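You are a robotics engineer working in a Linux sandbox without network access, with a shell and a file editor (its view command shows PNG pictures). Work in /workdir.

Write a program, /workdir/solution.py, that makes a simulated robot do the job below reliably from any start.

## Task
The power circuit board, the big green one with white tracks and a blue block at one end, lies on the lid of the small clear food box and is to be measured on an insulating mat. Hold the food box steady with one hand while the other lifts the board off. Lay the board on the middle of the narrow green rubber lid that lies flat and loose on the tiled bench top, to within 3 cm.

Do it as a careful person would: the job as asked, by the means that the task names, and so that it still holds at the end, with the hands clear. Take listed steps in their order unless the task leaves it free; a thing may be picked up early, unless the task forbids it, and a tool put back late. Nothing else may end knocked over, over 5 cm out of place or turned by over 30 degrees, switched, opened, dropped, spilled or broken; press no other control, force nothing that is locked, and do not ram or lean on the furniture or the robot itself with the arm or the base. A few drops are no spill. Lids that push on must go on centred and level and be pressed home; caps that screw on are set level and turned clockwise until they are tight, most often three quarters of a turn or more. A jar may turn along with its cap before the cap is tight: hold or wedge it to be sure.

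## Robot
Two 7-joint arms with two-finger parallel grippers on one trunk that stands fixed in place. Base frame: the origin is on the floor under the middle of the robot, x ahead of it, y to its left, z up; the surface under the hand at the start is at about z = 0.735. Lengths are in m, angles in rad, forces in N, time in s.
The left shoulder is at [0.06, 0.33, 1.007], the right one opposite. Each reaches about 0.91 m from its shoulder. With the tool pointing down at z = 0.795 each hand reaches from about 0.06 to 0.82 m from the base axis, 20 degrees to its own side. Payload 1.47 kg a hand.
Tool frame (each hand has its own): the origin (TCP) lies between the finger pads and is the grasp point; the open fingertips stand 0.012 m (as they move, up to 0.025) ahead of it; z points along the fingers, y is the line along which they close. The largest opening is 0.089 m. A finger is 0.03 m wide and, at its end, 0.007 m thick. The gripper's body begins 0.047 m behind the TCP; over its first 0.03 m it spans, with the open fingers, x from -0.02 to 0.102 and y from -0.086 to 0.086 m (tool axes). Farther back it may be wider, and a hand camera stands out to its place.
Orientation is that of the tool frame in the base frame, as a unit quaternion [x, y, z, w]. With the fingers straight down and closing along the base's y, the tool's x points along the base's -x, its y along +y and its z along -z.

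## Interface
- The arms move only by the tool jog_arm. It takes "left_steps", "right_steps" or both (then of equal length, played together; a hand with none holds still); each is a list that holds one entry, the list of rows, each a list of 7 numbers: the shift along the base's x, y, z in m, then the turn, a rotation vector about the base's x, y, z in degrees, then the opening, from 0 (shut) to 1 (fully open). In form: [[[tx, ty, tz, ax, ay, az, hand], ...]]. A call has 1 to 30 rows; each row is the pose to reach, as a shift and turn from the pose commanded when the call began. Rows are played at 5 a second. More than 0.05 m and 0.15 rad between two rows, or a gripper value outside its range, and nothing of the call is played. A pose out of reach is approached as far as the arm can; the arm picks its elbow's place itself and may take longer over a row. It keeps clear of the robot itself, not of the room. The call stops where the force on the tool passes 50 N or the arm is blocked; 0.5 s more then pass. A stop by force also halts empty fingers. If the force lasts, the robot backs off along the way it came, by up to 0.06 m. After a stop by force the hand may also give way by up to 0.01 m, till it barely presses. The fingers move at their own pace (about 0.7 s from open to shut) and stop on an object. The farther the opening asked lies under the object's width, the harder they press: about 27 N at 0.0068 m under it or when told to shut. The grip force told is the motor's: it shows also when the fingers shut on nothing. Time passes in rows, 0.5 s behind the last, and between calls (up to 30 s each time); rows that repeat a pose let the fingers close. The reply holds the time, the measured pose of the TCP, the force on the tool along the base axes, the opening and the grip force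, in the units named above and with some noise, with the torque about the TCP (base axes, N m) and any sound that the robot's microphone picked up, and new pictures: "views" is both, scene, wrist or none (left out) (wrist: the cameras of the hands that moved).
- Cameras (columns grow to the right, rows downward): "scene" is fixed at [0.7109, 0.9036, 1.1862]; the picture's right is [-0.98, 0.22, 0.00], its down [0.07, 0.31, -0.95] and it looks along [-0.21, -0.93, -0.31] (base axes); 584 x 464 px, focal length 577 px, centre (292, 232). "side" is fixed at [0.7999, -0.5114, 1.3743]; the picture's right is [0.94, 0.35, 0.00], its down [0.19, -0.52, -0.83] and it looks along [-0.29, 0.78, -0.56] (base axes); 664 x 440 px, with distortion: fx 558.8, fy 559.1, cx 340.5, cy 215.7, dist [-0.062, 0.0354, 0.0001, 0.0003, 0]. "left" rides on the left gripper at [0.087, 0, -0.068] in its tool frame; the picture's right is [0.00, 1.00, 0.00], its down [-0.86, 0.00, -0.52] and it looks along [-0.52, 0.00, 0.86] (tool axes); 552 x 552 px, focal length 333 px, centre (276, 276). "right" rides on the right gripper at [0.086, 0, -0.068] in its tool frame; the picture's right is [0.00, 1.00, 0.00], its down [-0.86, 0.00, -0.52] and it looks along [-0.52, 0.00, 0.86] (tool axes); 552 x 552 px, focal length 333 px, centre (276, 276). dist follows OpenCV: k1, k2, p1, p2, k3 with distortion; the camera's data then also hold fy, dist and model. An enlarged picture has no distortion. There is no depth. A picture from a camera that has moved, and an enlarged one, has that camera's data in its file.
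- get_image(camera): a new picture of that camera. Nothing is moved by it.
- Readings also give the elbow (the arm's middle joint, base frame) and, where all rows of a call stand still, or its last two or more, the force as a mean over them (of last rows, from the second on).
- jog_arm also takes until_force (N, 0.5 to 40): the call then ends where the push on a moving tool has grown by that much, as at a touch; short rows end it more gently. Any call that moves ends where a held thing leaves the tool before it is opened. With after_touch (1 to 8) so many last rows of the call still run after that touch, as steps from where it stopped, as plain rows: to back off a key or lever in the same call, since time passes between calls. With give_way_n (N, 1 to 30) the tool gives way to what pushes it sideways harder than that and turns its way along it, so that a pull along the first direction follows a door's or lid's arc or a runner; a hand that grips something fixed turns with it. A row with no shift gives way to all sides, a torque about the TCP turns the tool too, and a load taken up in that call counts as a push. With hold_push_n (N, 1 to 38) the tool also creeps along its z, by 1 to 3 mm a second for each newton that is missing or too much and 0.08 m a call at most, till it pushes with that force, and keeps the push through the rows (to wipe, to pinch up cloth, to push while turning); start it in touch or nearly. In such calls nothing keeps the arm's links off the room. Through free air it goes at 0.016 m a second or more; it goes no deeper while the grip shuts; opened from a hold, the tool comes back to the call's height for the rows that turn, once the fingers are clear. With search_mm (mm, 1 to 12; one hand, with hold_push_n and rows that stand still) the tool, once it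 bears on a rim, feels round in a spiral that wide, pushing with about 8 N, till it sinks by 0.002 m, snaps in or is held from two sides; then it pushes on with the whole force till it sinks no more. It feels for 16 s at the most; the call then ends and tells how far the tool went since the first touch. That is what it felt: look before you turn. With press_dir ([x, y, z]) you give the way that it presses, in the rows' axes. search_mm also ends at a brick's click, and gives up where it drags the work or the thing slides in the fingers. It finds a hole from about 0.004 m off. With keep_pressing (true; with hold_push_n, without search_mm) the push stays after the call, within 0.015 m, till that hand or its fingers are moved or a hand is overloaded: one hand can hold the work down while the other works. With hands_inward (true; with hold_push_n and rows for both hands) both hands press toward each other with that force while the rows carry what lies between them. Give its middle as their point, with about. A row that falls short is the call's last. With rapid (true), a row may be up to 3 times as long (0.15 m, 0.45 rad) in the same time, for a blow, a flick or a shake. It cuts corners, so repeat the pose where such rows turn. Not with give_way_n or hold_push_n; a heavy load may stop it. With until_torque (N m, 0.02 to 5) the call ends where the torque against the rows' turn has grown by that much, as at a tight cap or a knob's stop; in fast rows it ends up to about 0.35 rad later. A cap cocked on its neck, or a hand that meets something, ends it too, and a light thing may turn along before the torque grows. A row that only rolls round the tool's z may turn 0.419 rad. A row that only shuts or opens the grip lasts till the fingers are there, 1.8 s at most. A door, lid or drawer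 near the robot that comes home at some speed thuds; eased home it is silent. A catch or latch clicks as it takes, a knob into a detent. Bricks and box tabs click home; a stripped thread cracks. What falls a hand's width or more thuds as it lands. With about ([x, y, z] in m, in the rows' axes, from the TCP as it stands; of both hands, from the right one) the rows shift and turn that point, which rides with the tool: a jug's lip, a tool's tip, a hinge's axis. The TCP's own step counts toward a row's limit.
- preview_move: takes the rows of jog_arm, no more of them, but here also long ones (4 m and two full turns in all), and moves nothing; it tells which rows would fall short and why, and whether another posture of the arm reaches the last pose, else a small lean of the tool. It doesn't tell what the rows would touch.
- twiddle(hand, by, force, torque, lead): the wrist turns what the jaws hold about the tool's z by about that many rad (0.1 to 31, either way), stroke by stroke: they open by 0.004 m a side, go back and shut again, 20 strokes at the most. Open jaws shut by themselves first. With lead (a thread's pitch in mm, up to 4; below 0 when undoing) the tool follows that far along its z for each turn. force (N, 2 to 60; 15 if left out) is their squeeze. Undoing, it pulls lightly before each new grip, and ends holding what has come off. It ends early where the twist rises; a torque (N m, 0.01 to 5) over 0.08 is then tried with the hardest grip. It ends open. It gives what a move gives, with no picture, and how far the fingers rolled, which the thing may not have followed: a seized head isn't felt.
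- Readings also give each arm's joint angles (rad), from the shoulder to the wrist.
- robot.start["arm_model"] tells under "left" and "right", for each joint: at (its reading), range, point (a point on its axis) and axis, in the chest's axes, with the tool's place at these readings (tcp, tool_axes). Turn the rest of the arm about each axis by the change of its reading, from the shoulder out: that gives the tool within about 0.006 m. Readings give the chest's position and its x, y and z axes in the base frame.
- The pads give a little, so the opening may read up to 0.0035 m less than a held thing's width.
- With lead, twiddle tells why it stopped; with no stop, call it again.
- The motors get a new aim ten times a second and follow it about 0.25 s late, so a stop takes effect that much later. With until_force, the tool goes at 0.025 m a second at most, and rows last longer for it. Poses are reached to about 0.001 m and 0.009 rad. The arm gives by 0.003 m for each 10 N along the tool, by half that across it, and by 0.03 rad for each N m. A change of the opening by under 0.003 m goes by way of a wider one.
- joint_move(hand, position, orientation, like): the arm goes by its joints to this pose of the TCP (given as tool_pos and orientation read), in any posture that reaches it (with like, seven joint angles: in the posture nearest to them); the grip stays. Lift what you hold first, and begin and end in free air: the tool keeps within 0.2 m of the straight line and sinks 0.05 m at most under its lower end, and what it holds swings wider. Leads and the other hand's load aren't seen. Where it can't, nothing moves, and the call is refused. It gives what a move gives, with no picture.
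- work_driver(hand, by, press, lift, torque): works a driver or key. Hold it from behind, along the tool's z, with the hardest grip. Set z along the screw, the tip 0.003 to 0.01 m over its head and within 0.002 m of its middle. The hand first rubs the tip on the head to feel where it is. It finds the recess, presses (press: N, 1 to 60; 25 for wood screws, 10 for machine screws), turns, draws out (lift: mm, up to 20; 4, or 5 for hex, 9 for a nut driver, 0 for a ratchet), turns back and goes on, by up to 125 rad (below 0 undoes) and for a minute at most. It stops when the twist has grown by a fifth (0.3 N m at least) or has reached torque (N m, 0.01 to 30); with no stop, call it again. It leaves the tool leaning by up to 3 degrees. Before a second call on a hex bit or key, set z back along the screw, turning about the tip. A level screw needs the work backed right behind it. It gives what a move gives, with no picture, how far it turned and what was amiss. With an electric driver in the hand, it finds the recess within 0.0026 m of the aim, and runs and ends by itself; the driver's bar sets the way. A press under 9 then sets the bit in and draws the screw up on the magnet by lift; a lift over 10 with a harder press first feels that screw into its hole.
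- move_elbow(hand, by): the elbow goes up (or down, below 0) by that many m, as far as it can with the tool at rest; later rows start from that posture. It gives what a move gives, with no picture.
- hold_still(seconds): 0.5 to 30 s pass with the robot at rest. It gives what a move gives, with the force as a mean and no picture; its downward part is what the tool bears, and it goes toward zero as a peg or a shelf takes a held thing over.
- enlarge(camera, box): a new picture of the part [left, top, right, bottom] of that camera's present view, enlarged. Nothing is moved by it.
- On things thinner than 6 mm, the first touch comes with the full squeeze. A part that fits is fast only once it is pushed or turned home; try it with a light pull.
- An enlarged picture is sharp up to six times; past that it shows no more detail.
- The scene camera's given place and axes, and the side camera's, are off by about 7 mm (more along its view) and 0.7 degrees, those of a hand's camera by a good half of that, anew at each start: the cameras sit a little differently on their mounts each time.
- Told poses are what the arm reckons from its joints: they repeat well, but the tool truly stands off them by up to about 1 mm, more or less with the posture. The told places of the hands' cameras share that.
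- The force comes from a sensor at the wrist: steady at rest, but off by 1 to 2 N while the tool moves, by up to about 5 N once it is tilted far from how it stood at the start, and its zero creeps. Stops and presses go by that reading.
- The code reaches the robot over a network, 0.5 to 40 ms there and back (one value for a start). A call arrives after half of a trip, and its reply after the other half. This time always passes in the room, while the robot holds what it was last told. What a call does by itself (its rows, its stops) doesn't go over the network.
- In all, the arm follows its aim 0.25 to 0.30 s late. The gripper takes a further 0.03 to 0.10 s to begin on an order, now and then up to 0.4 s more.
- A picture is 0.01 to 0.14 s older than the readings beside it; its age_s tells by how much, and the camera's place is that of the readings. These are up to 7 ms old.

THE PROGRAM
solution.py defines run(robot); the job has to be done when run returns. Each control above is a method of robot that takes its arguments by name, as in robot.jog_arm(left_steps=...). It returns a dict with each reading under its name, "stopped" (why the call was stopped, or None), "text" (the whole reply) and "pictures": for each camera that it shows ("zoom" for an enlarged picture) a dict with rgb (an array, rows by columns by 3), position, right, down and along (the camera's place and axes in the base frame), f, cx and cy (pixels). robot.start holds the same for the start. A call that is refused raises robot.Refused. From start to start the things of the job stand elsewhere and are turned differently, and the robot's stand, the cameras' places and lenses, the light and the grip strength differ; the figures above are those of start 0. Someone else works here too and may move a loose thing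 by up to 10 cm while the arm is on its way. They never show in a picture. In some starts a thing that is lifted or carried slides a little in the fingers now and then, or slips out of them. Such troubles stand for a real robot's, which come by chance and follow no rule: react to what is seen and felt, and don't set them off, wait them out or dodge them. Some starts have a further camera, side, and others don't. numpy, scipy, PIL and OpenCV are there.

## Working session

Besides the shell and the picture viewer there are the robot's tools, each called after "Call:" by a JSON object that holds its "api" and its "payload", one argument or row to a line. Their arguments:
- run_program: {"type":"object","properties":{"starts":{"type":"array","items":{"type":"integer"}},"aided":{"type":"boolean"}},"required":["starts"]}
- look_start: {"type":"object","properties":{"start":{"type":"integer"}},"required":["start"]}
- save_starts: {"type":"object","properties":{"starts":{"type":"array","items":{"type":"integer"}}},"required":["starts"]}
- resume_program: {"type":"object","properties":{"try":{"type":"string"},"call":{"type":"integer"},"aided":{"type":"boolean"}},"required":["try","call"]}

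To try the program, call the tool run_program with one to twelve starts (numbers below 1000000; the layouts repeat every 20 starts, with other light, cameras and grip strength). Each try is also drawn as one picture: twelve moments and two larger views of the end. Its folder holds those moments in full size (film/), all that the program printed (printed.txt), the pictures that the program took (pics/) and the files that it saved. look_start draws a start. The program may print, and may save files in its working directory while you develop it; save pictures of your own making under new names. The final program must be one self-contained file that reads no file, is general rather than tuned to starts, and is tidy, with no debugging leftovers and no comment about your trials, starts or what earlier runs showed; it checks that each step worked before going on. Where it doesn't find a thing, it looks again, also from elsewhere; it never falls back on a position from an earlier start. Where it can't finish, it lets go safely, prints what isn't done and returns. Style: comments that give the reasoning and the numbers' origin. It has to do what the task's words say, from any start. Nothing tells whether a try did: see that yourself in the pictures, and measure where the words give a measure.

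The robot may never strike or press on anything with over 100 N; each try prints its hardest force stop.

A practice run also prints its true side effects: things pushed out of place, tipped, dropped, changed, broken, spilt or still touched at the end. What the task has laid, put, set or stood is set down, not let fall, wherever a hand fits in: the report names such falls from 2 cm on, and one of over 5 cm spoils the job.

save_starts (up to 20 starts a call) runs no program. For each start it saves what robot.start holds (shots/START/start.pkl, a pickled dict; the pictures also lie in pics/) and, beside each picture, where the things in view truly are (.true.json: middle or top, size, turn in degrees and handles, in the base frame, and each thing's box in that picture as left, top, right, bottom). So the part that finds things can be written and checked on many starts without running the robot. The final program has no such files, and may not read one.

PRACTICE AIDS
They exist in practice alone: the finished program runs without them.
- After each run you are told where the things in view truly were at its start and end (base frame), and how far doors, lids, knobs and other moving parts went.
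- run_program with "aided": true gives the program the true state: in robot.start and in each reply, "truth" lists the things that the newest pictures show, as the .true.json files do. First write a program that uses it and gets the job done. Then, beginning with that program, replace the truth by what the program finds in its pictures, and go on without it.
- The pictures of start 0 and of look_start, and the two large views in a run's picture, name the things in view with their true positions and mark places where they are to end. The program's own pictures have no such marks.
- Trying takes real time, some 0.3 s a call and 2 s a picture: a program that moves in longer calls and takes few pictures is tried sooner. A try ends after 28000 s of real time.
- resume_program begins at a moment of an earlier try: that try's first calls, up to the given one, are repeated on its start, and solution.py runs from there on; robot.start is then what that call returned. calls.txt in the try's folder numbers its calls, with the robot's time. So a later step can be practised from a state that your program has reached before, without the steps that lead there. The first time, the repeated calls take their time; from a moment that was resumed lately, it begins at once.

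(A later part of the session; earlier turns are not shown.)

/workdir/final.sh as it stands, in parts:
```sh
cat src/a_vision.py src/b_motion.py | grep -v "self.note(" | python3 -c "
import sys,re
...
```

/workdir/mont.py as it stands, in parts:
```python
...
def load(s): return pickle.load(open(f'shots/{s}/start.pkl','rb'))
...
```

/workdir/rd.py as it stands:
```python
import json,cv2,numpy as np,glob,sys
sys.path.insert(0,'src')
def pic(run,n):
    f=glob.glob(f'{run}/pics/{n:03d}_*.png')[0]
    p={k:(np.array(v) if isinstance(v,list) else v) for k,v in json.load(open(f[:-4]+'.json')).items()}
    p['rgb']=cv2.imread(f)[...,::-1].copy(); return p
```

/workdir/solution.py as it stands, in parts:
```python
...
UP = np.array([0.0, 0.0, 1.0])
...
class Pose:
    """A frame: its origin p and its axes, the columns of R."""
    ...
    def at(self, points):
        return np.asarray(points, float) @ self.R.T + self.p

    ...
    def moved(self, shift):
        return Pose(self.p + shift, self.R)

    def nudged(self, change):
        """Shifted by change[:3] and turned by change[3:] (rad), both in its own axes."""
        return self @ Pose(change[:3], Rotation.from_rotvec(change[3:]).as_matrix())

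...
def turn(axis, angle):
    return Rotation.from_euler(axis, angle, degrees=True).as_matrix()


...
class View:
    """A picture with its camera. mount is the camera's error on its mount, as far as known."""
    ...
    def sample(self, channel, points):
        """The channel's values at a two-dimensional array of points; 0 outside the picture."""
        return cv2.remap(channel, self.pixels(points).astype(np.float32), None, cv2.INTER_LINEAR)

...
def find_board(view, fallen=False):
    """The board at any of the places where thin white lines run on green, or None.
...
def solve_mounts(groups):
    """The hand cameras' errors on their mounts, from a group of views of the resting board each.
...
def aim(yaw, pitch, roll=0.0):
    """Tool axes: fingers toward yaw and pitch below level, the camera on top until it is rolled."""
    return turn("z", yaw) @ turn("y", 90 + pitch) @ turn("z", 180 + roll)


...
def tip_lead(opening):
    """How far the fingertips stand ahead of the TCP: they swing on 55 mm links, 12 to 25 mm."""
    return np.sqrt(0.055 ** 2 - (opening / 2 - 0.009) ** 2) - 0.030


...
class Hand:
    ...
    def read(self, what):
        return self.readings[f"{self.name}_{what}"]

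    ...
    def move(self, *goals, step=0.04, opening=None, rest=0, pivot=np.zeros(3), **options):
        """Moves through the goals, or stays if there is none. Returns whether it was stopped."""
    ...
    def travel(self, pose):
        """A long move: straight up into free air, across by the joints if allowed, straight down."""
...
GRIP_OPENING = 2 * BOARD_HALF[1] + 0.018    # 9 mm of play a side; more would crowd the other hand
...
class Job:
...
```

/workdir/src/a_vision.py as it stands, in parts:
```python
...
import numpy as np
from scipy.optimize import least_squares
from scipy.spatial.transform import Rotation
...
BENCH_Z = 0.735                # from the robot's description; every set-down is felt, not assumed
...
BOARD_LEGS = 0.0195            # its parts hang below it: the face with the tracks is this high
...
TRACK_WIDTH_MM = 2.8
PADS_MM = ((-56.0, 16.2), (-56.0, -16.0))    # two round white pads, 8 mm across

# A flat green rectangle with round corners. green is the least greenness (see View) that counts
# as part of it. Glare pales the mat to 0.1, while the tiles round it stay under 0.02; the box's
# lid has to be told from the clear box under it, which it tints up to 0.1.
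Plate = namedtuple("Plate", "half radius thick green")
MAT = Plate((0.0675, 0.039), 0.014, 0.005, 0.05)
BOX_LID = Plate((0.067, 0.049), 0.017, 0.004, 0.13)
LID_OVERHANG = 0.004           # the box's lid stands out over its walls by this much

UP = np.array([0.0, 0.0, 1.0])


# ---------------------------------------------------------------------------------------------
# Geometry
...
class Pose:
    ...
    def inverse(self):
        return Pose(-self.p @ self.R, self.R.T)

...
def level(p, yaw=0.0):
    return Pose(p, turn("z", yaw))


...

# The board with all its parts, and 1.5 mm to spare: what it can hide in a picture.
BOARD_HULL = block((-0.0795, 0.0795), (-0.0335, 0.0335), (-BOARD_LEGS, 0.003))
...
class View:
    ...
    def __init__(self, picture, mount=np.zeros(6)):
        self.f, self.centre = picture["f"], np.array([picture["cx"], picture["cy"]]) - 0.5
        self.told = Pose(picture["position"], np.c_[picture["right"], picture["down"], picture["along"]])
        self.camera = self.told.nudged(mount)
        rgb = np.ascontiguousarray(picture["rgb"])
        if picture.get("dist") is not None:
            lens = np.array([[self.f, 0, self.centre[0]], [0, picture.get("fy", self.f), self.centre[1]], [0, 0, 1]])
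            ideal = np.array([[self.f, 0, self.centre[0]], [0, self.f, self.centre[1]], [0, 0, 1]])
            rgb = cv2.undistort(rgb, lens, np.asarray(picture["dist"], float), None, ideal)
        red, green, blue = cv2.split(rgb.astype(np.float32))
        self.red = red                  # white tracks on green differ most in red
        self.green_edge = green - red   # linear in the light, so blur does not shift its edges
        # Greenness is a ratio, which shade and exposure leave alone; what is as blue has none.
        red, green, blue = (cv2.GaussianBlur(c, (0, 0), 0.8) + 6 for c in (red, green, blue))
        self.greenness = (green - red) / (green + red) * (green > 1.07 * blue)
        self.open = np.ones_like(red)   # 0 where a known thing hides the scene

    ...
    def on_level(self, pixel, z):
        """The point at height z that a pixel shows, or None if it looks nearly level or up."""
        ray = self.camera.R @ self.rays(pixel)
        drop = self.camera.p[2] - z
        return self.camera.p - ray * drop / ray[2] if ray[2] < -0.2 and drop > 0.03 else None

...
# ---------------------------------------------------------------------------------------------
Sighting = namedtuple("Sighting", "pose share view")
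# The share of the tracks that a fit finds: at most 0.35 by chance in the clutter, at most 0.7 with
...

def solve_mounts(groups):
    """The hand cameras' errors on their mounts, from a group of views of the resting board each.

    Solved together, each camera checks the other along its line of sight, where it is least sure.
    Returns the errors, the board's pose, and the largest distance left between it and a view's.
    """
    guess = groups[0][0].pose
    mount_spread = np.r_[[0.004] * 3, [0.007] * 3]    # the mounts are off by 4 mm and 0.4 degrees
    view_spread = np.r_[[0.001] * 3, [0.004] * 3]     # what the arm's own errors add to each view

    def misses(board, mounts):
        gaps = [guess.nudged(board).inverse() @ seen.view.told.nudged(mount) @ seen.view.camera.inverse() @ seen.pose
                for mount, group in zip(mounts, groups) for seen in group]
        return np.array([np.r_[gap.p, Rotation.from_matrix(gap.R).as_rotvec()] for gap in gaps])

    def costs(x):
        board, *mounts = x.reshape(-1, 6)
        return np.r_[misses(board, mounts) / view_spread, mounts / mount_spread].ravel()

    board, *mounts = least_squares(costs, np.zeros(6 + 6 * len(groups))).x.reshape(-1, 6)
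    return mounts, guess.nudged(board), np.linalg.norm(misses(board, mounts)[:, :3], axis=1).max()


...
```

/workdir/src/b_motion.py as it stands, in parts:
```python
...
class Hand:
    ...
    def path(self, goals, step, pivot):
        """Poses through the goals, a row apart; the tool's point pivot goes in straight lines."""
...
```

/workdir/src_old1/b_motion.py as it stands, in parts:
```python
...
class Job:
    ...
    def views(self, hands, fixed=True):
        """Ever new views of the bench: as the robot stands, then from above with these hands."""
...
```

```bash
cd /workdir && cp final_v1.py solution.py && python3 - <<'EOF'
import pickle, numpy as np, cv2, glob, json
import final_v1 as S
from rd import pic
run='runs/016_start10968'
def P(name):
    f=f'{run}/pics/{name}.png'
    p={k:(np.array(v) if isinstance(v,list) else v) for k,v in json.load(open(f[:-4]+'.json')).items()}
    p['rgb']=cv2.imread(f)[...,::-1].copy(); return p
g=[[S.find_board(S.View(P(n))) for n in ns] for ns in (('006_left','008_left','011_left','013_left'),('018_right','021_right','023_right','026_right'))]
mounts,b,miss=S.solve_mounts(g); print(mounts,b.p,b.yaw,miss)
pickle.dump(mounts,open('m10968.pkl','wb'))
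V=pickle.load(open('runs/017_start10968/views.pkl','rb'))
print([v['rgb'].shape for v in V])
board=S.Pose((0.481,0.145,0.7365),S.turn('z',23)@S.turn('x',180))
def ortho(p,z,sc=5):
    v=S.View(p,mounts[0])
    x,y=np.meshgrid(np.arange(-90*sc,90*sc)/sc/1000,np.arange(-42*sc,42*sc)/sc/1000)
    return v.sample(np.ascontiguousarray(p['rgb']),board.at(np.dstack([x,y,np.full_like(x,z)])))
def rule(im,sc=5):
    im=im.copy()
    for x in range(-80,90,20): cv2.line(im,((x+90)*sc,0),((x+90)*sc,12),(0,255,255),1); cv2.putText(im,str(x),((x+90)*sc-10,26),0,0.45,(0,255,255))
    for y in range(-30,40,10): cv2.line(im,(0,(y+42)*sc),(12,(y+42)*sc),(0,255,255),1); cv2.putText(im,str(y),(14,(y+42)*sc+4),0,0.45,(0,255,255))
    return im
cv2.imwrite('v/a.png',np.vstack([np.hstack([rule(ortho(V[1],-0.0016)),rule(ortho(V[1],-0.016))]),np.hstack([rule(ortho(V[4],-0.0016)),rule(ortho(V[5],-0.0016))])])[...,::-1])
EOF
```

```text
[array([ 0.00498409,  0.00143594,  0.00487497, -0.00991216,  0.00109144,
        0.00124199]), array([ 2.62834102e-05, -2.36658925e-03,  7.92153487e-04, -6.30012468e-04,
        1.65257173e-03,  5.30392465e-03])] [0.79201298 0.06131565 0.84015832] 12.690671374990513 0.0012270741680654334
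[(552, 552, 3), (552, 552, 3), (552, 552, 3), (552, 552, 3), (552, 552, 3), (552, 552, 3), (552, 552, 3), (552, 552, 3), (552, 552, 3), (552, 552, 3)]
```

View /workdir/v/a.png

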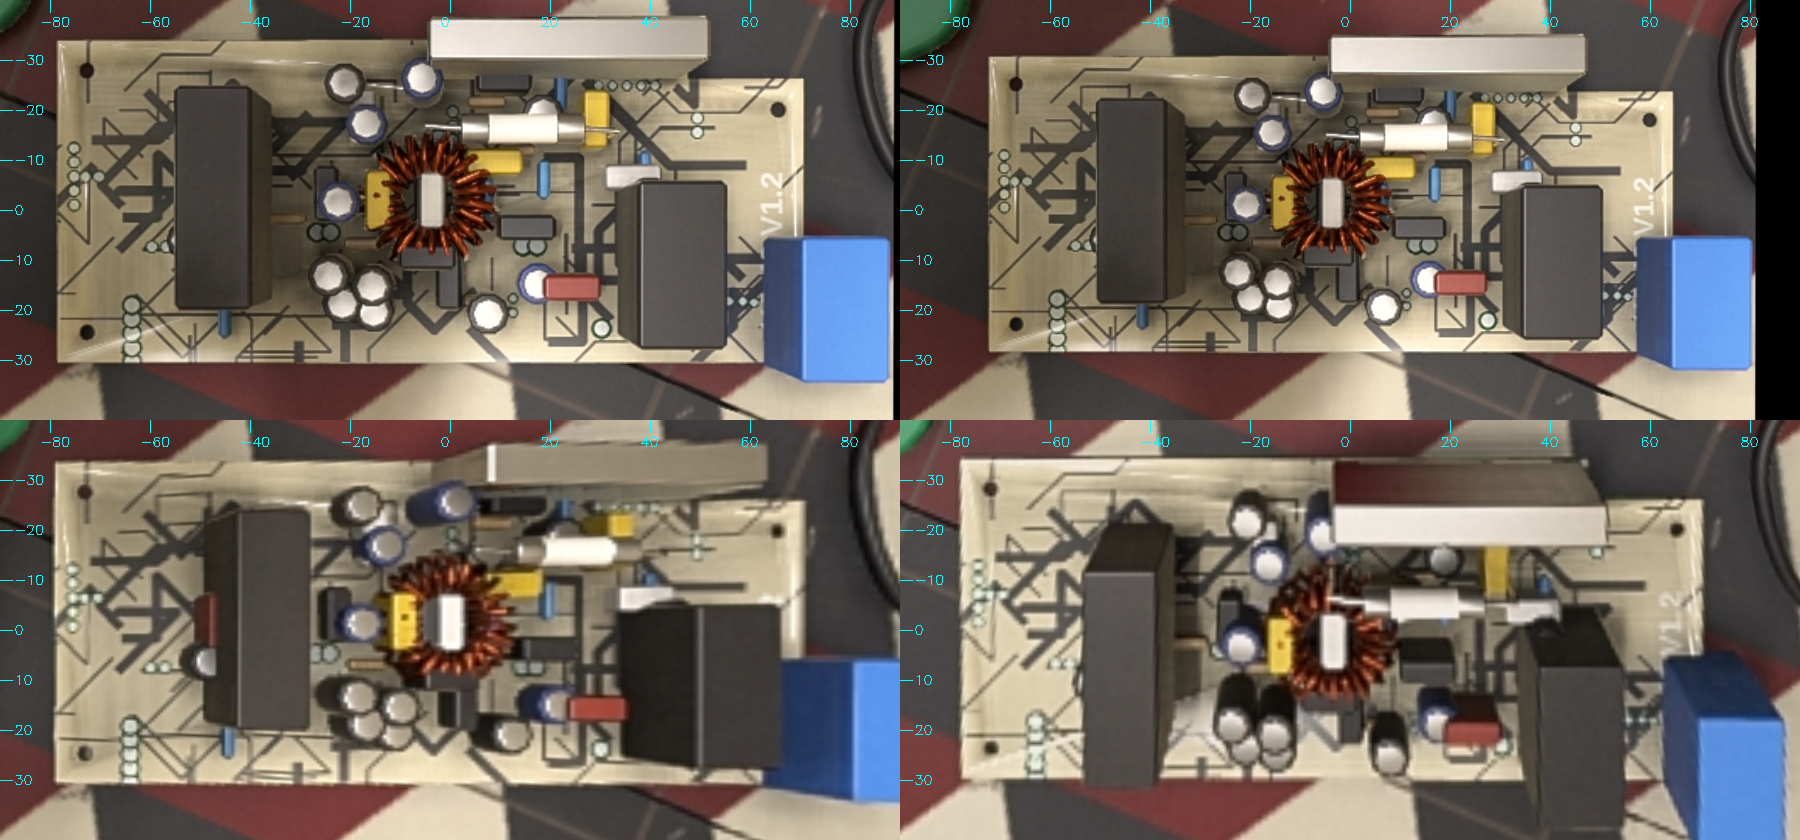

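```bash
cd /workdir && cat > src/x_probe.py <<'EOF'


import pickle
def run(robot):
    job = Job(robot)
    h = job.left
    board = Pose((0.481, 0.145, 0.7365), turn("z", 23) @ turn("x", 180)).nudged([-0.0005, -0.0015, 0, 0, 0, 0])
    first = True
    for x, above in ((-0.06, 0.008), (-0.04, 0.008), (-0.015, 0.006), (0.01, 0.008), (0.04, 0.008), (-0.03, 0.001)):
        p = board.at((x, 0, 0)); p[2] = 0.735 + above + tip_lead(0.064)
        pose = Pose(p, aim(23, 90))
        h.move(opening=GRIP_OPENING)
        if first: h.travel(pose.moved(0.06 * UP))
        first = False
        h.move(pose.moved(0.03 * UP), step=0.02)
        s = h.move(pose, step=0.005, until_force=5)
        for o in (0.07, 0.062, 0.055, 0.048, 0.04):
            h.move(opening=o, rest=2)
            if h.read("gripper_force") > 3: break
        r = robot.get_image(camera="left")
        print(x, above, s, o, h.read("grip_width"), h.read("gripper_force"), h.read("ft_force"), [(t["centre"], t["yaw"], t["tilt"]) for t in r.get("truth", []) if "power circ" in t["name"]])
        h.move(opening=GRIP_OPENING, rest=2)
        h.move(pose.moved(0.03 * UP), step=0.02)
EOF
cat final_v1.py src/x_probe.py > solution.py
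```

```text
(no output)
```

Call:
{"api": "resume_program", "payload": {
  "try": "016_start10968",
  "call": 80,
  "aided": true
}}

```text
start 10968: the program ran to its end; ended at 172 s after 64 calls; force stops 0; side effects: none; picture: runs/018_start10968/film.png
truly, at the start (base frame, m): small food box middle [0.805, 0.056, 0.797], turned -112.0 degrees; power circuit board middle [0.794, 0.061, 0.829], turned -77.0 degrees; spare green lid middle [0.32, 0.17, 0.737], turned -45.0 degrees; soldering gun plug middle [0.518, -0.075, 0.773], turned -99.0 degrees; power strip switch middle [0.549, -0.08, 0.765], turned to 12.0 degrees (shut -12.0, open 12.0); soldering gun cord middle [0.579, -0.071, 0.758]; power strip middle [0.597, -0.087, 0.748], turned -99.0 degrees; black clip lead middle [0.669, 0.142, 0.752]; red clip lead middle [0.667, 0.128, 0.75]; red clip jaw middle [0.719, 0.113, 0.787], turned to -0.0 degrees (shut 0.0, open 28.0); crocodile clip middle [0.72, 0.112, 0.782], turned -40.0 degrees; black clip jaw middle [0.734, 0.128, 0.787], turned to -0.0 degrees (shut 0.0, open 28.0); crocodile clip middle [0.735, 0.128, 0.782], turned 10.0 degrees; black multimeter lead middle [0.753, 0.206, 0.776]; black multimeter probe middle [0.779, 0.178, 0.784], turned 1.0 degrees; long nose pliers middle [0.779, 0.319, 0.785], turned -98.0 degrees
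truly, at the end (base frame, m): small food box middle [0.806, 0.055, 0.797], turned -112.0 degrees; power circuit board middle [0.484, 0.144, 0.745], turned 116.0 degrees; spare green lid middle [0.32, 0.17, 0.737], turned -45.0 degrees; red clip lead middle [0.667, 0.128, 0.75]; black clip lead middle [0.67, 0.143, 0.752]; soldering gun plug middle [0.518, -0.075, 0.773], turned -99.0 degrees; power strip switch middle [0.549, -0.08, 0.765], turned to 12.0 degrees (shut -12.0, open 12.0); red multimeter probe middle [0.678, 0.062, 0.739], turned 64.0 degrees; soldering gun cord middle [0.579, -0.071, 0.758]; crocodile clip middle [0.72, 0.114, 0.782], turned -37.0 degrees; red clip jaw middle [0.72, 0.114, 0.787], turned to -0.0 degrees (shut 0.0, open 28.0); power strip middle [0.597, -0.087, 0.748], turned -99.0 degrees; crocodile clip middle [0.736, 0.129, 0.782], turned 8.0 degrees; black clip jaw middle [0.735, 0.129, 0.787], turned to -0.0 degrees (shut 0.0, open 28.0); red multimeter lead middle [0.759, 0.133, 0.774]; black multimeter lead middle [0.753, 0.206, 0.776]
truly, parts that move: power strip switch turns from -12 (shut) to 12 (open) degrees: 12 at the start, 12 to 12 on the way, 12 at the end; red clip jaw turns from 0 (shut) to 28 (open) degrees: -0 at the start, -0 to -0 on the way, -0 at the end; black clip jaw turns from 0 (shut) to 28 (open) degrees: -0 at the start, -0 to -0 on the way, -0 at the end
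-0.06 0.008 False 0.04 0.0404 0.0 [0.3, -0.3, 0.3] [([0.481, 0.146, 0.745], 113.0, 180)]
-0.04 0.008 False 0.04 0.04 0.6 [0.2, -0.8, 0.1] [([0.481, 0.146, 0.745], 112.0, 180)]
-0.015 0.006 False 0.04 0.0448 10.6 [-0.5, -0.2, 0.1] [([0.486, 0.138, 0.745], 115.0, 180)]
0.01 0.008 False 0.04 0.0456 12.5 [0.2, 0.1, 0.3] [([0.486, 0.138, 0.745], 115.0, 180)]
0.04 0.008 False 0.055 0.0596 10.6 [0.1, -0.2, 0.2] [([0.484, 0.142, 0.745], 117.0, 180)]
-0.03 0.001 False 0.055 0.0568 4.0 [-0.3, 0.4, 4.6] [([0.484, 0.144, 0.745], 115.0, 180)]
```

```bash
cd /workdir && cp final_v1.py solution.py && cp src/a_vision.py src/a_vision.bak1 && cp src/b_motion.py src/b_motion.bak2 && python3 - <<'EOF'
p='src/a_vision.py'
s=open(p).read()
def rep(a,b):
    global s
    assert s.count(a)==1, a
    s=s.replace(a,b)
rep("from scipy.optimize import least_squares","from scipy.optimize import least_squares, minimize")
rep('''PADS_MM = ((-56.0, 16.2), (-56.0, -16.0))    # two round white pads, 8 mm across
''','''PADS_MM = ((-56.0, 16.2), (-56.0, -16.0))    # two round white pads, 8 mm across
# The other side, which is up if the board turns over in a fall. Its frame is then turned over too
# (OTHER_SIDE), with the origin level with the tallest parts. x span, y span and z in mm; colour.
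PARTS_MM = (
    ((-78, 71), (-32, 26), -18, (150, 140, 110)),      # the beige base
    ((-78, 47), (26, 32), -18, (150, 140, 110)),
    ((-35, 34), (-22, 25), -12, (105, 95, 80)),        # small parts, close together
    ((-13, 8), (-10, 10), -7, (90, 45, 25)),           # the copper coil
    ((-50, -35), (-20, 20), 0, (60, 58, 58)),          # two dark blocks
    ((34, 50), (-27, 3), 0, (60, 58, 58)),
    ((-3, 47), (25, 32), 0, (200, 195, 190)),          # the heat sink
    ((63, 79), (-32, -7), 0, (70, 125, 225)),          # the blue block
)
''')
rep('''# The board with all its parts, and 1.5 mm to spare''','''OTHER_SIDE = Pose((0, 0, -BOARD_LEGS), turn("x", 180))
# The board with all its parts, and 1.5 mm to spare''')
rep('''        red, green, blue = cv2.split(rgb.astype(np.float32))
        self.red = red ''','''        self.rgb = rgb.astype(np.float32)
        red, green, blue = cv2.split(self.rgb)
        self.red = red ''')
rep('''Sighting = namedtuple("Sighting", "pose share view")''','''Sighting = namedtuple("Sighting", "pose share view parts_up", defaults=[False])''')
rep('''def solve_mounts(groups):''','''def part_points():
    """Points every 2 mm on the top of the side with the parts, and their colours."""
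    tops = {(x, y): (z, *colour) for xs, ys, z, colour in PARTS_MM
            for x in range(xs[0] // 2 * 2 + 1, xs[1], 2) for y in range(ys[0] // 2 * 2 + 1, ys[1], 2)}
    table = np.array([(*spot, *top) for spot, top in tops.items()], float)
    return table[:, :3] / 1000, table[:, 3:]


PART_POINTS, PART_COLOURS = part_points()


def parts_likeness(view, pose):
    """The correlation of the parts' colours with the picture's; 0 if most of them are hidden."""
    points = pose.at(PART_POINTS)[None]
    shown = view.sample(view.open, points)[0] > 0.99
    if shown.mean() < 0.6:
        return 0.0
    seen, known = (colours[shown] - colours[shown].mean(axis=0) for colours in (view.sample(view.rgb, points)[0], PART_COLOURS))
    return np.sum(seen * known) / (np.linalg.norm(seen) * np.linalg.norm(known) + 1)


def fit_parts(view, pose):
    """Draws a rough pose of the overturned board onto its parts. Returns None if they aren't there."""
    steps = np.r_[[0.004] * 3, [0.06] * 3]
    for _ in range(2):
        best = minimize(lambda x: 0.002 * x[2:5] @ x[2:5] - parts_likeness(view, pose.nudged(x * steps)), np.zeros(6),
                        method="Nelder-Mead", options=dict(initial_simplex=np.r_[np.zeros((1, 6)), np.eye(6)], xatol=0.05, fatol=0.001))
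        pose = pose.nudged(best.x * steps)
    return Sighting(pose, parts_likeness(view, pose), view, True)


def find_parts(view):
    """The overturned board, tried every way round each patch that has the blue block's colour."""
    red, green, blue = cv2.split(cv2.GaussianBlur(view.rgb, (0, 0), 0.8) + 6)
    _, _, stats, spots = cv2.connectedComponentsWithStats(((blue > 1.8 * red) & (blue > 1.3 * green)).astype(np.uint8))
    blue_top = np.array([np.mean(span) for span in PARTS_MM[-1][:3]]) / 1000
    poses = []
    for spot, z in product(spots[1:][stats[1:, cv2.CC_STAT_AREA] > 60], BENCH_Z + BOARD_LEGS + np.arange(0, 0.1, 0.02)):
        if view.on_level(spot, z) is not None:
            poses += [level(view.on_level(spot, z), yaw) @ Pose(-blue_top) for yaw in range(0, 360, 8)]
    return fit_parts(view, max(poses, key=lambda pose: parts_likeness(view, pose))) if poses else None


def solve_mounts(groups):''')
open(p,'w').write(s)
EOF
cat > t9.py <<'EOF'
import pickle, numpy as np, cv2, glob, json, time, sys
sys.path.insert(0,'src')
import a_vision as S
def P(f):
    p={k:(np.array(v) if isinstance(v,list) else v) for k,v in json.load(open(f[:-4]+'.json')).items()}
    p['rgb']=cv2.imread(f)[...,::-1].copy(); return p
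mounts=pickle.load(open('m10968.pkl','rb'))
V=[(str(i),p,mounts[0]) for i,p in enumerate(pickle.load(open('runs/017_start10968/views.pkl','rb')))]
for f in sorted(glob.glob('runs/016_start10968/pics/*.png'))[-13:]+sorted(glob.glob('runs/018_start10968/pics/*.png')):
    n=f.split('/')[-1]
    V.append((n,P(f),mounts[0] if 'left' in n else mounts[1] if 'right' in n else np.zeros(6)))
true=(S.Pose((0.481,0.145,0.735),S.turn('z',23)@S.turn('x',180)).nudged([-0.0005,-0.0015,0,0,0,0]))@S.OTHER_SIDE
for n,p,m in V:
    v=S.View(p,m); t=time.time(); s=S.find_parts(v)
    print(n, 'd%.2f'%np.linalg.norm(v.camera.p-true.p), 'true %.2f'%S.parts_likeness(v,true), s and ('%.2f'%s.share,(1000*true.inverse().at(s.pose.p)).round(1),round(s.pose.yaw-23,1),round(s.pose.tilt,1)), '%.1fs'%(time.time()-t))
EOF
python3 t9.py
```

```text
0 d0.16 true 0.49 ('0.56', array([0.3, 0.6, 1.5]), np.float64(-0.2), np.float64(1.0)) 0.2s
1 d0.16 true 0.50 ('0.57', array([-0.1,  0.5,  1.5]), np.float64(-0.2), np.float64(1.5)) 0.1s
2 d0.16 true 0.47 ('0.41', array([ 19.3, -76.7,   2.5]), np.float64(66.3), np.float64(3.9)) 0.2s
3 d0.16 true 0.46 ('0.50', array([-0.5,  0.4,  0.4]), np.float64(-0.0), np.float64(0.7)) 0.2s
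4 d0.20 true 0.50 ('0.53', array([-0.9,  0.8, -0. ]), np.float64(-0.5), np.float64(2.4)) 0.2s
5 d0.20 true 0.51 ('0.44', array([118.1, -22.8,  39. ]), np.float64(-190.7), np.float64(6.3)) 0.2s
6 d0.20 true 0.37 ('0.42', array([2.1, 0.2, 1. ]), np.float64(0.7), np.float64(1.0)) 0.2s
7 d0.26 true 0.52 ('0.58', array([ 0.8, -0.3,  1.9]), np.float64(-0.1), np.float64(1.5)) 0.2s
8 d0.23 true 0.50 ('0.55', array([-0.5, -1. ,  2.2]), np.float64(-0.1), np.float64(2.8)) 0.2s
9 d0.20 true 0.51 ('0.57', array([ 1. , -1.2, -1.1]), np.float64(-0.0), np.float64(0.6)) 0.2s
096_left.png d0.30 true 0.61 ('0.64', array([ 0.3, -0.1,  3.2]), np.float64(0.4), np.float64(2.7)) 0.2s
097_left.png d0.30 true 0.60 ('0.64', array([0.3, 0.1, 2.9]), np.float64(0.4), np.float64(2.9)) 0.2s
099_right.png d0.77 true 0.52 ('0.56', array([ 0.3, -2.3, -1. ]), np.float64(-1.2), np.float64(2.3)) 0.2s
101_side.png d1.04 true 0.38 ('0.62', array([4.6, 5.3, 0.3]), np.float64(0.2), np.float64(1.8)) 0.4s
103_scene.png d0.85 true 0.16 ('0.51', array([ -1.9, -20.7,   2.4]), np.float64(-2.5), np.float64(3.0)) 0.4s
106_left.png d0.57 true 0.52 ('0.56', array([-0.4, -1.7, -0.6]), np.float64(-1.5), np.float64(1.9)) 0.5s
107_right.png d0.77 true 0.44 ('0.48', array([ 1. , -1.3, -1.7]), np.float64(-1.2), np.float64(2.0)) 0.3s
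111_left.png d0.56 true 0.52 ('0.56', array([-0.7, -0.5,  1.6]), np.float64(-0.4), np.float64(1.0)) 0.3s
114_right.png d0.77 true 0.49 ('0.50', array([ 0.4,  1.5, -2. ]), np.float64(-1.0), np.float64(2.3)) 0.3s
117_left.png d0.57 true 0.51 ('0.56', array([-0.4,  0.1,  1.5]), np.float64(-1.5), np.float64(2.3)) 0.2s
120_right.png d0.77 true 0.40 None 0.0s
123_left.png d0.56 true 0.50 ('0.55', array([-1.6,  0.1,  2. ]), np.float64(-0.3), np.float64(0.8)) 0.7s
126_right.png d0.77 true 0.00 None 0.0s
110_left.png d0.08 true 0.35 None 0.0s
123_left.png d0.09 true 0.29 None 0.0s
136_left.png d0.10 true 0.12 ('0.33', array([ 3.5, -9.4, -1. ]), np.float64(3.3), np.float64(1.9)) 0.2s
149_left.png d0.12 true 0.03 ('0.28', array([16.2, 21.8,  0.7]), np.float64(-27.4), np.float64(3.5)) 0.3s
159_left.png d0.14 true 0.18 ('0.31', array([ 11., -36.,  -5.]), np.float64(35.6), np.float64(6.7)) 0.3s
169_left.png d0.09 true 0.29 None 0.0s
```

```bash
cd /workdir && python3 - <<'EOF'
p='src/a_vision.py'
s=open(p).read()
a=s.index('def part_points():'); b=s.index('def solve_mounts(groups):')
s=s[:a]+'''def part_points():
    """A grid of points 2 mm apart on top of the parts, and their colours: 0 beside the board."""
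    x, y = np.meshgrid(np.arange(-77, 79, 2), np.arange(-31, 32, 2))
    table = np.zeros((*x.shape, 4), np.float32)
    for xs, ys, z, colour in PARTS_MM:
        table[(xs[0] <= x) & (x < xs[1]) & (ys[0] <= y) & (y < ys[1])] = (z, *colour)
    return np.dstack([x, y, table[..., 0]]) / 1000, table[..., 1:]


PART_POINTS, PART_COLOURS = part_points()


def parts_likeness(view, pose):
    """The correlation of the parts' colours with the picture's; 0 if much of them is hidden."""
    points = pose.at(PART_POINTS)
    shown = (view.sample(view.open, points) > 0.99) & PART_COLOURS.any(axis=2)
    if shown.mean() < 0.6:
        return 0.0
    # A blur of 3 mm takes out the small parts and the print, which are not in the table.
    seen, known = (cv2.GaussianBlur((colours - colours[shown].mean(axis=0)) * shown[..., None], (0, 0), 1.5).ravel()
                   for colours in (view.sample(view.rgb, points), PART_COLOURS))
    return seen @ known / (np.linalg.norm(seen) * np.linalg.norm(known) + 1)


def fit_parts(view, pose):
    """Draws a rough pose of the overturned board onto its parts. share tells how alike they are."""
    steps = np.repeat([0.004, 0.06], 3)
    options = dict(initial_simplex=np.eye(7, 6, -1), xatol=0.05, fatol=0.001)
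    for _ in range(2):
        # The colours show height and tilt but weakly, so a faint pull keeps these as they are.
        change = minimize(lambda x: 0.002 * x[2:5] @ x[2:5] - parts_likeness(view, pose.nudged(x * steps)),
                          np.zeros(6), method="Nelder-Mead", options=options).x
        pose = pose.nudged(change * steps)
    return Sighting(pose, parts_likeness(view, pose), view, parts_up=True)


def find_parts(view):
    """The overturned board, tried every way round each patch of the blue block's colour, or None."""
    red, green, blue = cv2.split(cv2.GaussianBlur(view.rgb, (0, 0), 0.8) + 6)
    _, _, stats, spots = cv2.connectedComponentsWithStats(((blue > 1.7 * red) & (blue > 1.3 * green)).astype(np.uint8))
    blue_top = np.array([np.mean(span) for span in PARTS_MM[-1][:3]]) / 1000
    heights = BENCH_Z + BOARD_LEGS + np.arange(0, 0.1, 0.02)    # from the bench up to the box's lid
    places = [view.on_level(spots[index], z) for index in 1 + np.argsort(-stats[1:, cv2.CC_STAT_AREA])[:4] for z in heights]
    poses = [level(place, yaw) @ Pose(-blue_top) for place in places if place is not None for yaw in range(0, 360, 6)]
    poses.sort(key=lambda pose: -parts_likeness(view, pose))
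    return max((fit_parts(view, pose) for pose in poses[:3]), key=lambda sighting: sighting.share, default=None)


'''+s[b:]
open(p,'w').write(s)
EOF
python3 t9.py | sed 's/np.float64//g; s/array//'
cat > t10.py <<'EOF'
import numpy as np, cv2, glob, json, sys, random
sys.path.insert(0,'src')
import a_vision as S
from multiprocessing import Pool
def P(f):
    p={k:(np.array(v) if isinstance(v,list) else v) for k,v in json.load(open(f[:-4]+'.json')).items()}
    p['rgb']=cv2.imread(f)[...,::-1].copy(); return p
def one(f):
    cv2.setNumThreads(1)
    s=S.find_parts(S.View(P(f)))
    return (round(float(s.share),2) if s else 0, f, s and s.pose.p.round(2).tolist(), s and round(float(s.pose.tilt)))
fs=[f for f in glob.glob('runs/01[0-6]*/pics/*.png') if '10968' not in f]
random.seed(1); random.shuffle(fs); print(len(fs))
with Pool(4) as p: r=sorted(p.map(one,fs[:500]),key=lambda x:-x[0])
for x in r[:10]: print(x)
EOF
nproc; OMP_NUM_THREADS=1 timeout 560 python3 t10.py
```

```text
0 d0.16 true 0.69 ('0.74', ([1. , 0.9, 1.3]), (0.3), (3.4)) 1.5s
1 d0.16 true 0.70 ('0.76', ([0.7, 0.8, 1.7]), (0.3), (2.6)) 1.2s
2 d0.16 true 0.65 ('0.70', ([ 1.5,  0.8, -4.5]), (-0.6), (3.2)) 0.5s
3 d0.16 true 0.64 ('0.70', ([ 1.9,  1. , -3.7]), (-0.6), (0.8)) 0.6s
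4 d0.20 true 0.68 ('0.72', ([-3.1,  1.4,  3.6]), (-0.1), (1.0)) 0.5s
5 d0.20 true 0.76 ('0.81', ([ 1. , -0.5,  1.6]), (-0.5), (2.6)) 0.5s
6 d0.20 true 0.49 ('0.56', ([ 5.5,  2.1, -7.1]), (-1.6), (2.3)) 0.5s
7 d0.26 true 0.73 ('0.80', ([ 1.1, -0.2, -1. ]), (-0.2), (5.1)) 0.5s
8 d0.23 true 0.71 ('0.75', ([-1.1, -1.4,  4.2]), (0.1), (5.2)) 0.6s
9 d0.20 true 0.77 ('0.80', ([ 2.2, -0.9, -0.2]), (-0.1), (1.2)) 0.5s
096_left.png d0.30 true 0.80 ('0.84', ([-0.8, -1.8, 11.1]), (0.4), (2.7)) 0.6s
097_left.png d0.30 true 0.80 ('0.83', ([-1.3, -2.4, 12.8]), (0.8), (2.4)) 0.6s
099_right.png d0.77 true 0.67 ('0.69', ([ 0.8, -1.8, -1.2]), (-3.7), (4.9)) 0.6s
101_side.png d1.04 true 0.52 ('0.77', ([ 3.5,  6.6, -2.1]), (2.7), (2.4)) 0.9s
103_scene.png d0.85 true 0.16 ('0.62', ([ -3. , -17.9,   4. ]), (-2.5), (3.5)) 0.6s
106_left.png d0.57 true 0.75 ('0.79', ([ 0.1, -1.5,  1.1]), (-1.5), (3.3)) 0.9s
107_right.png d0.77 true 0.56 ('0.58', ([ 0.1, -2.6,  1.2]), (-3.0), (2.4)) 0.6s
111_left.png d0.56 true 0.75 ('0.79', ([-0. , -0.4,  3. ]), (-0.9), (2.9)) 1.0s
114_right.png d0.77 true 0.58 ('0.60', ([-0.7, -0.9,  0.3]), (-1.5), (4.2)) 0.7s
117_left.png d0.57 true 0.74 ('0.79', ([-0. , -0.5,  3.1]), (-1.1), (3.3)) 0.6s
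120_right.png d0.77 true 0.51 None 0.0s
123_left.png d0.56 true 0.75 ('0.80', ([-0.7, -0.6,  2.5]), (-1.1), (3.3)) 0.9s
126_right.png d0.77 true 0.00 ('0.39', ([ 171.3, -427.2,   77. ]), (-72.6), (10.7)) 0.7s
110_left.png d0.08 true 0.46 None 0.0s
123_left.png d0.09 true 0.41 None 0.0s
136_left.png d0.10 true 0.19 ('0.52', ([ -1. , -17.9,  13.7]), (17.3), (21.7)) 0.5s
149_left.png d0.12 true 0.08 ('0.46', ([ -5.1, -22.8, -12. ]), (11.6), (14.8)) 0.5s
159_left.png d0.14 true 0.24 ('0.48', ([-3. , -5.8,  2.1]), (6.2), (5.7)) 0.4s
169_left.png d0.09 true 0.45 None 0.0s
2
2002
(0.75, 'runs/011_start12/pics/085_right.png', [0.51, 0.3, 0.75], 6)
(0.75, 'runs/013_start555/pics/015_right.png', [0.92, 0.13, 0.77], 27)
(0.73, 'runs/012_start13/pics/015_right.png', [0.93, 0.15, 0.76], 26)
(0.72, 'runs/016_start10100/pics/103_right.png', [0.4, 0.28, 0.76], 11)
(0.71, 'runs/011_start8/pics/070_right.png', [0.22, 0.13, 0.8], 10)
(0.7, 'runs/010_start2/pics/079_right.png', [0.55, 0.2, 0.73], 4)
(0.7, 'runs/010_start2/pics/074_right.png', [0.54, 0.2, 0.74], 9)
(0.7, 'runs/013_start555/pics/060_right.png', [0.76, 0.18, 0.78], 12)
(0.7, 'runs/013_start444/pics/082_right.png', [0.73, 0.15, 0.84], 21)
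(0.7, 'runs/014_start1003/pics/094_right.png', [0.44, 0.39, 0.75], 5)
```

```bash
cd /workdir && cat > t11.py <<'EOF'
import pickle, numpy as np, cv2, glob, json, time, sys, random
sys.path.insert(0,'src')
import a_vision as S
from multiprocessing import Pool
def P(f):
    p={k:(np.array(v) if isinstance(v,list) else v) for k,v in json.load(open(f[:-4]+'.json')).items()}
    p['rgb']=cv2.imread(f)[...,::-1].copy(); return p
mounts=pickle.load(open('m10968.pkl','rb'))
V=[(str(i),p,mounts[0]) for i,p in enumerate(pickle.load(open('runs/017_start10968/views.pkl','rb')))]
for f in sorted(glob.glob('runs/016_start10968/pics/*.png'))[-13:-3]:
    n=f.split('/')[-1]
    V.append((n,P(f),mounts[0] if 'left' in n else mounts[1] if 'right' in n else np.zeros(6)))
true=(S.Pose((0.481,0.145,0.735),S.turn('z',23)@S.turn('x',180)).nudged([-0.0005,-0.0015,0,0,0,0]))@S.OTHER_SIDE
true=true.moved(0.001*S.UP)
PTS=S.PART_POINTS; ON=S.PART_COLOURS.any(axis=2)
# texture from the views, 2 mm cells
tex=[]
for i in (0,2,4,5,7,8,9):
    v=S.View(V[i][1],V[i][2]); im=cv2.GaussianBlur(v.rgb,(0,0),1.2)
    t=v.sample(im,true.at(PTS)); tex.append(t/t[ON].mean()*110)
TEX=np.median(tex,axis=0).astype(np.float32)
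def mk(kind):
    known=TEX if 'tex' in kind else S.PART_COLOURS
    def like(view,pose):
        points=pose.at(PTS); shown=(view.sample(view.open,points)>0.99)&ON
        if shown.mean()<0.6: return 0.0
        seen=view.sample(view.rgb,points); m=shown[...,None]
        if 'abs' in kind:
            seen=seen*known[shown].mean()/(seen[shown].mean()+1)
            a,b=(cv2.GaussianBlur((c-known[shown].mean(axis=0))*m,(0,0),1.0).ravel() for c in (seen,known))
            return a@b/(np.linalg.norm(a)*np.linalg.norm(b)+1)
        out=[]
        for c in (seen,known):
            c=c.mean(axis=2) if 'red' not in kind else c[...,0]
            if 'log' in kind: c=np.log(c+20)*100
            c=((c-c[shown].mean())*shown).astype(np.float32)
            out.append((cv2.GaussianBlur(c,(0,0),0.8)-cv2.GaussianBlur(c,(0,0),5)).ravel())
        a,b=out
        return a@b/(np.linalg.norm(a)*np.linalg.norm(b)+1)
    return like
hard='011_start12/pics/085_right 013_start555/pics/015_right 012_start13/pics/015_right 016_start10100/pics/103_right 011_start8/pics/070_right 010_start2/pics/079_right 010_start2/pics/074_right 013_start555/pics/060_right 013_start444/pics/082_right 014_start1003/pics/094_right'.split()
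def go(kind):
    cv2.setNumThreads(1)
    S.parts_likeness=mk(kind)
    out=[];err=[]
    for n,p,m in V:
        s=S.find_parts(S.View(p,m)); e=1000*true.inverse().at(s.pose.p)
        out.append('%.2f%s'%(s.share,'' if np.linalg.norm(e[:2])<25 else '!')); err.append(np.r_[e,s.pose.yaw-23,s.pose.tilt])
    f=['%.2f'%S.find_parts(S.View(P('runs/'+h+'.png'))).share for h in hard]
    return kind+'\n true '+' '.join(out)+'\n false '+' '.join(f)+'\n maxerr '+str(np.abs(np.array(err)[:12]).max(axis=0).round(1))
if __name__=='__main__':
    cv2.imwrite('v/a.png',cv2.resize(np.vstack([TEX,S.PART_COLOURS]).clip(0,255).astype(np.uint8),None,fx=8,fy=8,interpolation=0)[...,::-1])
    with Pool(2) as p: print('\n'.join(p.map(go,sys.argv[1:])))
EOF
OMP_NUM_THREADS=1 timeout 560 python3 t11.py abs lum lumlog tex texlog texabs texredlog
```

```text
(no output)
```

```bash
cd /workdir && sed -i 's/    with Pool(2) as p: print(.*/    for k in sys.argv[1:]: print(go(k),flush=True)/' t11.py && time OMP_NUM_THREADS=1 timeout 280 python3 t11.py abs lumlog texlog
```

```text
abs
 true 0.70 0.72 0.65 0.65 0.68 0.74 0.53 0.74 0.70 0.74 0.79 0.78 0.65 0.73 0.59 0.73 0.54 0.73 0.57 0.72
 false 0.72 0.45 0.45 0.69 0.65 0.66 0.65 0.65 0.68 0.66
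 maxerr [ 4.3  1.7 10.   0.7  4.3]
lumlog
 true 0.47 0.48 0.43 0.42 0.49! 0.49! 0.40! 0.48 0.58! 0.46! 0.49 0.49 0.53! 0.40! 0.71 0.51! 0.52! 0.50! 0.63! 0.49!
 false 0.65 0.33 0.37 0.69 0.65 0.48 0.50 0.46 0.64 0.53
 maxerr [119.5  80.4  84.4 155.6  28. ]
texlog
 true 0.88 0.87 0.87 0.86 0.73 0.66 0.78 0.91 0.91 0.81 0.86 0.86 0.40 0.52 0.47 0.58 0.40 0.60 0.41 0.59
 false 0.34 0.28 0.34 0.48 0.41 0.36 0.38 0.40 0.36 0.49
 maxerr [2.  1.3 4.6 1.4 3. ]
real	0m45.100s
user	0m44.419s
sys	0m0.337s
```

```bash
cd /workdir && cat > t12.py <<'EOF'
import t11, numpy as np, cv2, sys
from t11 import S, V, true
def build(cell):
    nx,ny=round(156/cell),round(63/cell)
    x,y=np.meshgrid((np.arange(nx)-(nx-1)/2)*cell,(np.arange(ny)-(ny-1)/2)*cell)
    tall=np.zeros(x.shape,bool); on=np.zeros(x.shape,bool)
    for xs,ys,z,c in S.PARTS_MM:
        m=(xs[0]<=x)&(x<xs[1])&(ys[0]<=y)&(y<ys[1]); on|=m
        if z==0: tall|=m
    res={}
    for z in (-18,-9,0):
        st=[]
        for i in (0,2,4,5,7,8,9):
            v=S.View(V[i][1],V[i][2]); d=np.linalg.norm(v.camera.p-true.p)
            im=cv2.GaussianBlur(v.rgb.mean(axis=2),(0,0),0.35*cell/1000*v.f/d)
            t=v.sample(im,true.at(np.dstack([x,y,np.full_like(x,z)])/1000)); st.append(np.log(t/t[on].mean()*110+20))
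        st=np.array(st); med=np.median(np.r_[st,st[:2]],axis=0)
        res[z]=(med,cv2.GaussianBlur(np.abs(st-med).mean(axis=0),(0,0),0.8))
    mid=(res[-9][1]<res[-18][1])&(x>-30)&(x<36)&~tall
    val=np.where(tall,res[0][0],np.where(mid,res[-9][0],res[-18][0]))
    lo,hi=np.percentile(val[on],[1,99]); q=np.clip(((val-lo)/(hi-lo)*9).round(),0,9).astype(int)
    return [''.join('.' if not on[r,c] else ('ABCDEFGHIJ' if tall[r,c] else 'abcdefghij' if mid[r,c] else '0123456789')[q[r,c]] for c in range(nx)) for r in range(ny)]
def mk(rows,cell,s1,s2):
    code=np.array([['0123456789abcdefghijABCDEFGHIJ'.find(ch) for ch in r] for r in rows]); ny,nx=code.shape
    x,y=np.meshgrid((np.arange(nx)-(nx-1)/2)*cell,(np.arange(ny)-(ny-1)/2)*cell)
    pts=np.dstack([x,y,code//10*9-18])/1000; on=code>=0; known=code%10
    def like(view,pose):
        points=pose.at(pts); shown=(view.sample(view.open,points)>0.99)&on
        if shown.mean()<0.6: return 0.0
        if not hasattr(view,'lum'): view.lum=np.log(cv2.GaussianBlur(view.rgb.mean(axis=2),(0,0),0.8)+20)*100
        out=[]
        for c in (view.sample(view.lum,points),known):
            c=((c-c[shown].mean())*shown).astype(np.float32)
            out.append((cv2.GaussianBlur(c,(0,0),s1)-cv2.GaussianBlur(c,(0,0),s2)).ravel())
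        a,b=out
        return a@b/(np.linalg.norm(a)*np.linalg.norm(b)+1)
    return like
if __name__=='__main__':
    for cell,s1,s2 in ((3,0.5,3.5),(3,0.5,2),(2,0.8,5),(2,0.7,3)):
        rows=build(cell)
        if (cell,s2)==(3,2): print('\n'.join(rows))
        t11.mk=lambda kind: mk(rows,cell,s1,s2)
        print(t11.go(str((cell,s1,s2))),flush=True)
EOF
OMP_NUM_THREADS=1 timeout 400 python3 t12.py
```

```text
(3, 0.5, 3.5)
 true 0.87 0.86 0.87 0.85 0.73 0.39! 0.82 0.88 0.91 0.79 0.87 0.86 0.46! 0.59 0.40 0.66 0.47! 0.68 0.39 0.66
 false 0.39 0.44 0.30 0.43 0.38 0.32 0.41 0.39 0.38 0.52
 maxerr [122.3  37.8  21.6 129.6   8.3]
8999989988898898888788999jjji999988888644444677HHHHH
8678889876768899987787898j9jij8988778FFFDEG3467HHHHH
8778877866544578876ghhi7667hihi877766DDDCCE3356HHHHH
888887775443335677hjiief753hjghhhhf45DDDCCD3345HHHHH
888888876GEDDD346ghiijd46423e5giffff4DDDCCE2343HHHHH
888888874GDDDD124hjeghce4335665ifedc3DDDCCD2335HHHHH
888889874GDDDD124egdbbbdddd4565fe4334DDDCCC2233HHHHH
888867874GDDDD12455552adcdbefffe44333DDDCCD2466GGHHG
888876764GDDDD1246f5edbbdcabcddde5453DDDCCF2477776..
788876575FDDDD224ehgeicaihac123345454DDDCCF2578888..
688767544EEEED124djieicbiiaac45566455DDCCCG3578888..
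877566554EEEED1243eedhdcihbbbd566ff577753344678888..
886668655EEEEE0034455ecaccafghg66ff5hh765456668888..
888766665GEEEE01335eecaab00dghg54ffffe445677778888..
886555456FEEEE0254eghedcb134ijjj8ifged346778888898..
887678543FEEEE0024cfjhdeeeeeefijhefhed466777888888..
887777646EDDDD245fefgfeeeedeeddfedfhef566667777778..
87777757653324566ghigffhhfdccccdddffff777557888898..
8767767777656677gfghf55hhfdddddefffffg666655655455..
8668776777777777hhg6677ffJJJIIIIIIIIIIIIIH..........
8889888888888888777777f66IIIIIIIIHHHHHHHHG..........
(3, 0.5, 2)
 true 0.85 0.82 0.85 0.82 0.65 0.30! 0.77 0.83 0.88 0.73 0.83 0.83 0.26! 0.50 0.36 0.54 0.36! 0.57 0.26 0.54
 false 0.23 0.41 0.26 0.32 0.32 0.31 0.28 0.31 0.35 0.39
 maxerr [142.5  12.9   1.9 161.3   3.7]
(2, 0.8, 5)
 true 0.92 0.91 0.93 0.92 0.77 0.76 0.87 0.93 0.94 0.86 0.89 0.89 0.44 0.59 0.40 0.71 0.40 0.73 0.39 0.72
 false 0.41 0.41 0.33 0.42 0.38 0.35 0.43 0.42 0.40 0.45
 maxerr [1.5 1.8 3.8 0.8 3.2]
(2, 0.7, 3)
 true 0.90 0.89 0.92 0.90 0.24! 0.28! 0.83 0.89 0.91 0.80 0.86 0.86 0.29 0.47 0.34 0.57 0.28! 0.61 0.28 0.60
 false 0.23 0.37 0.32 0.29 0.31 0.31 0.33 0.30 0.35 0.31
 maxerr [139.7  48.7  19.  139.5   2.9]
```

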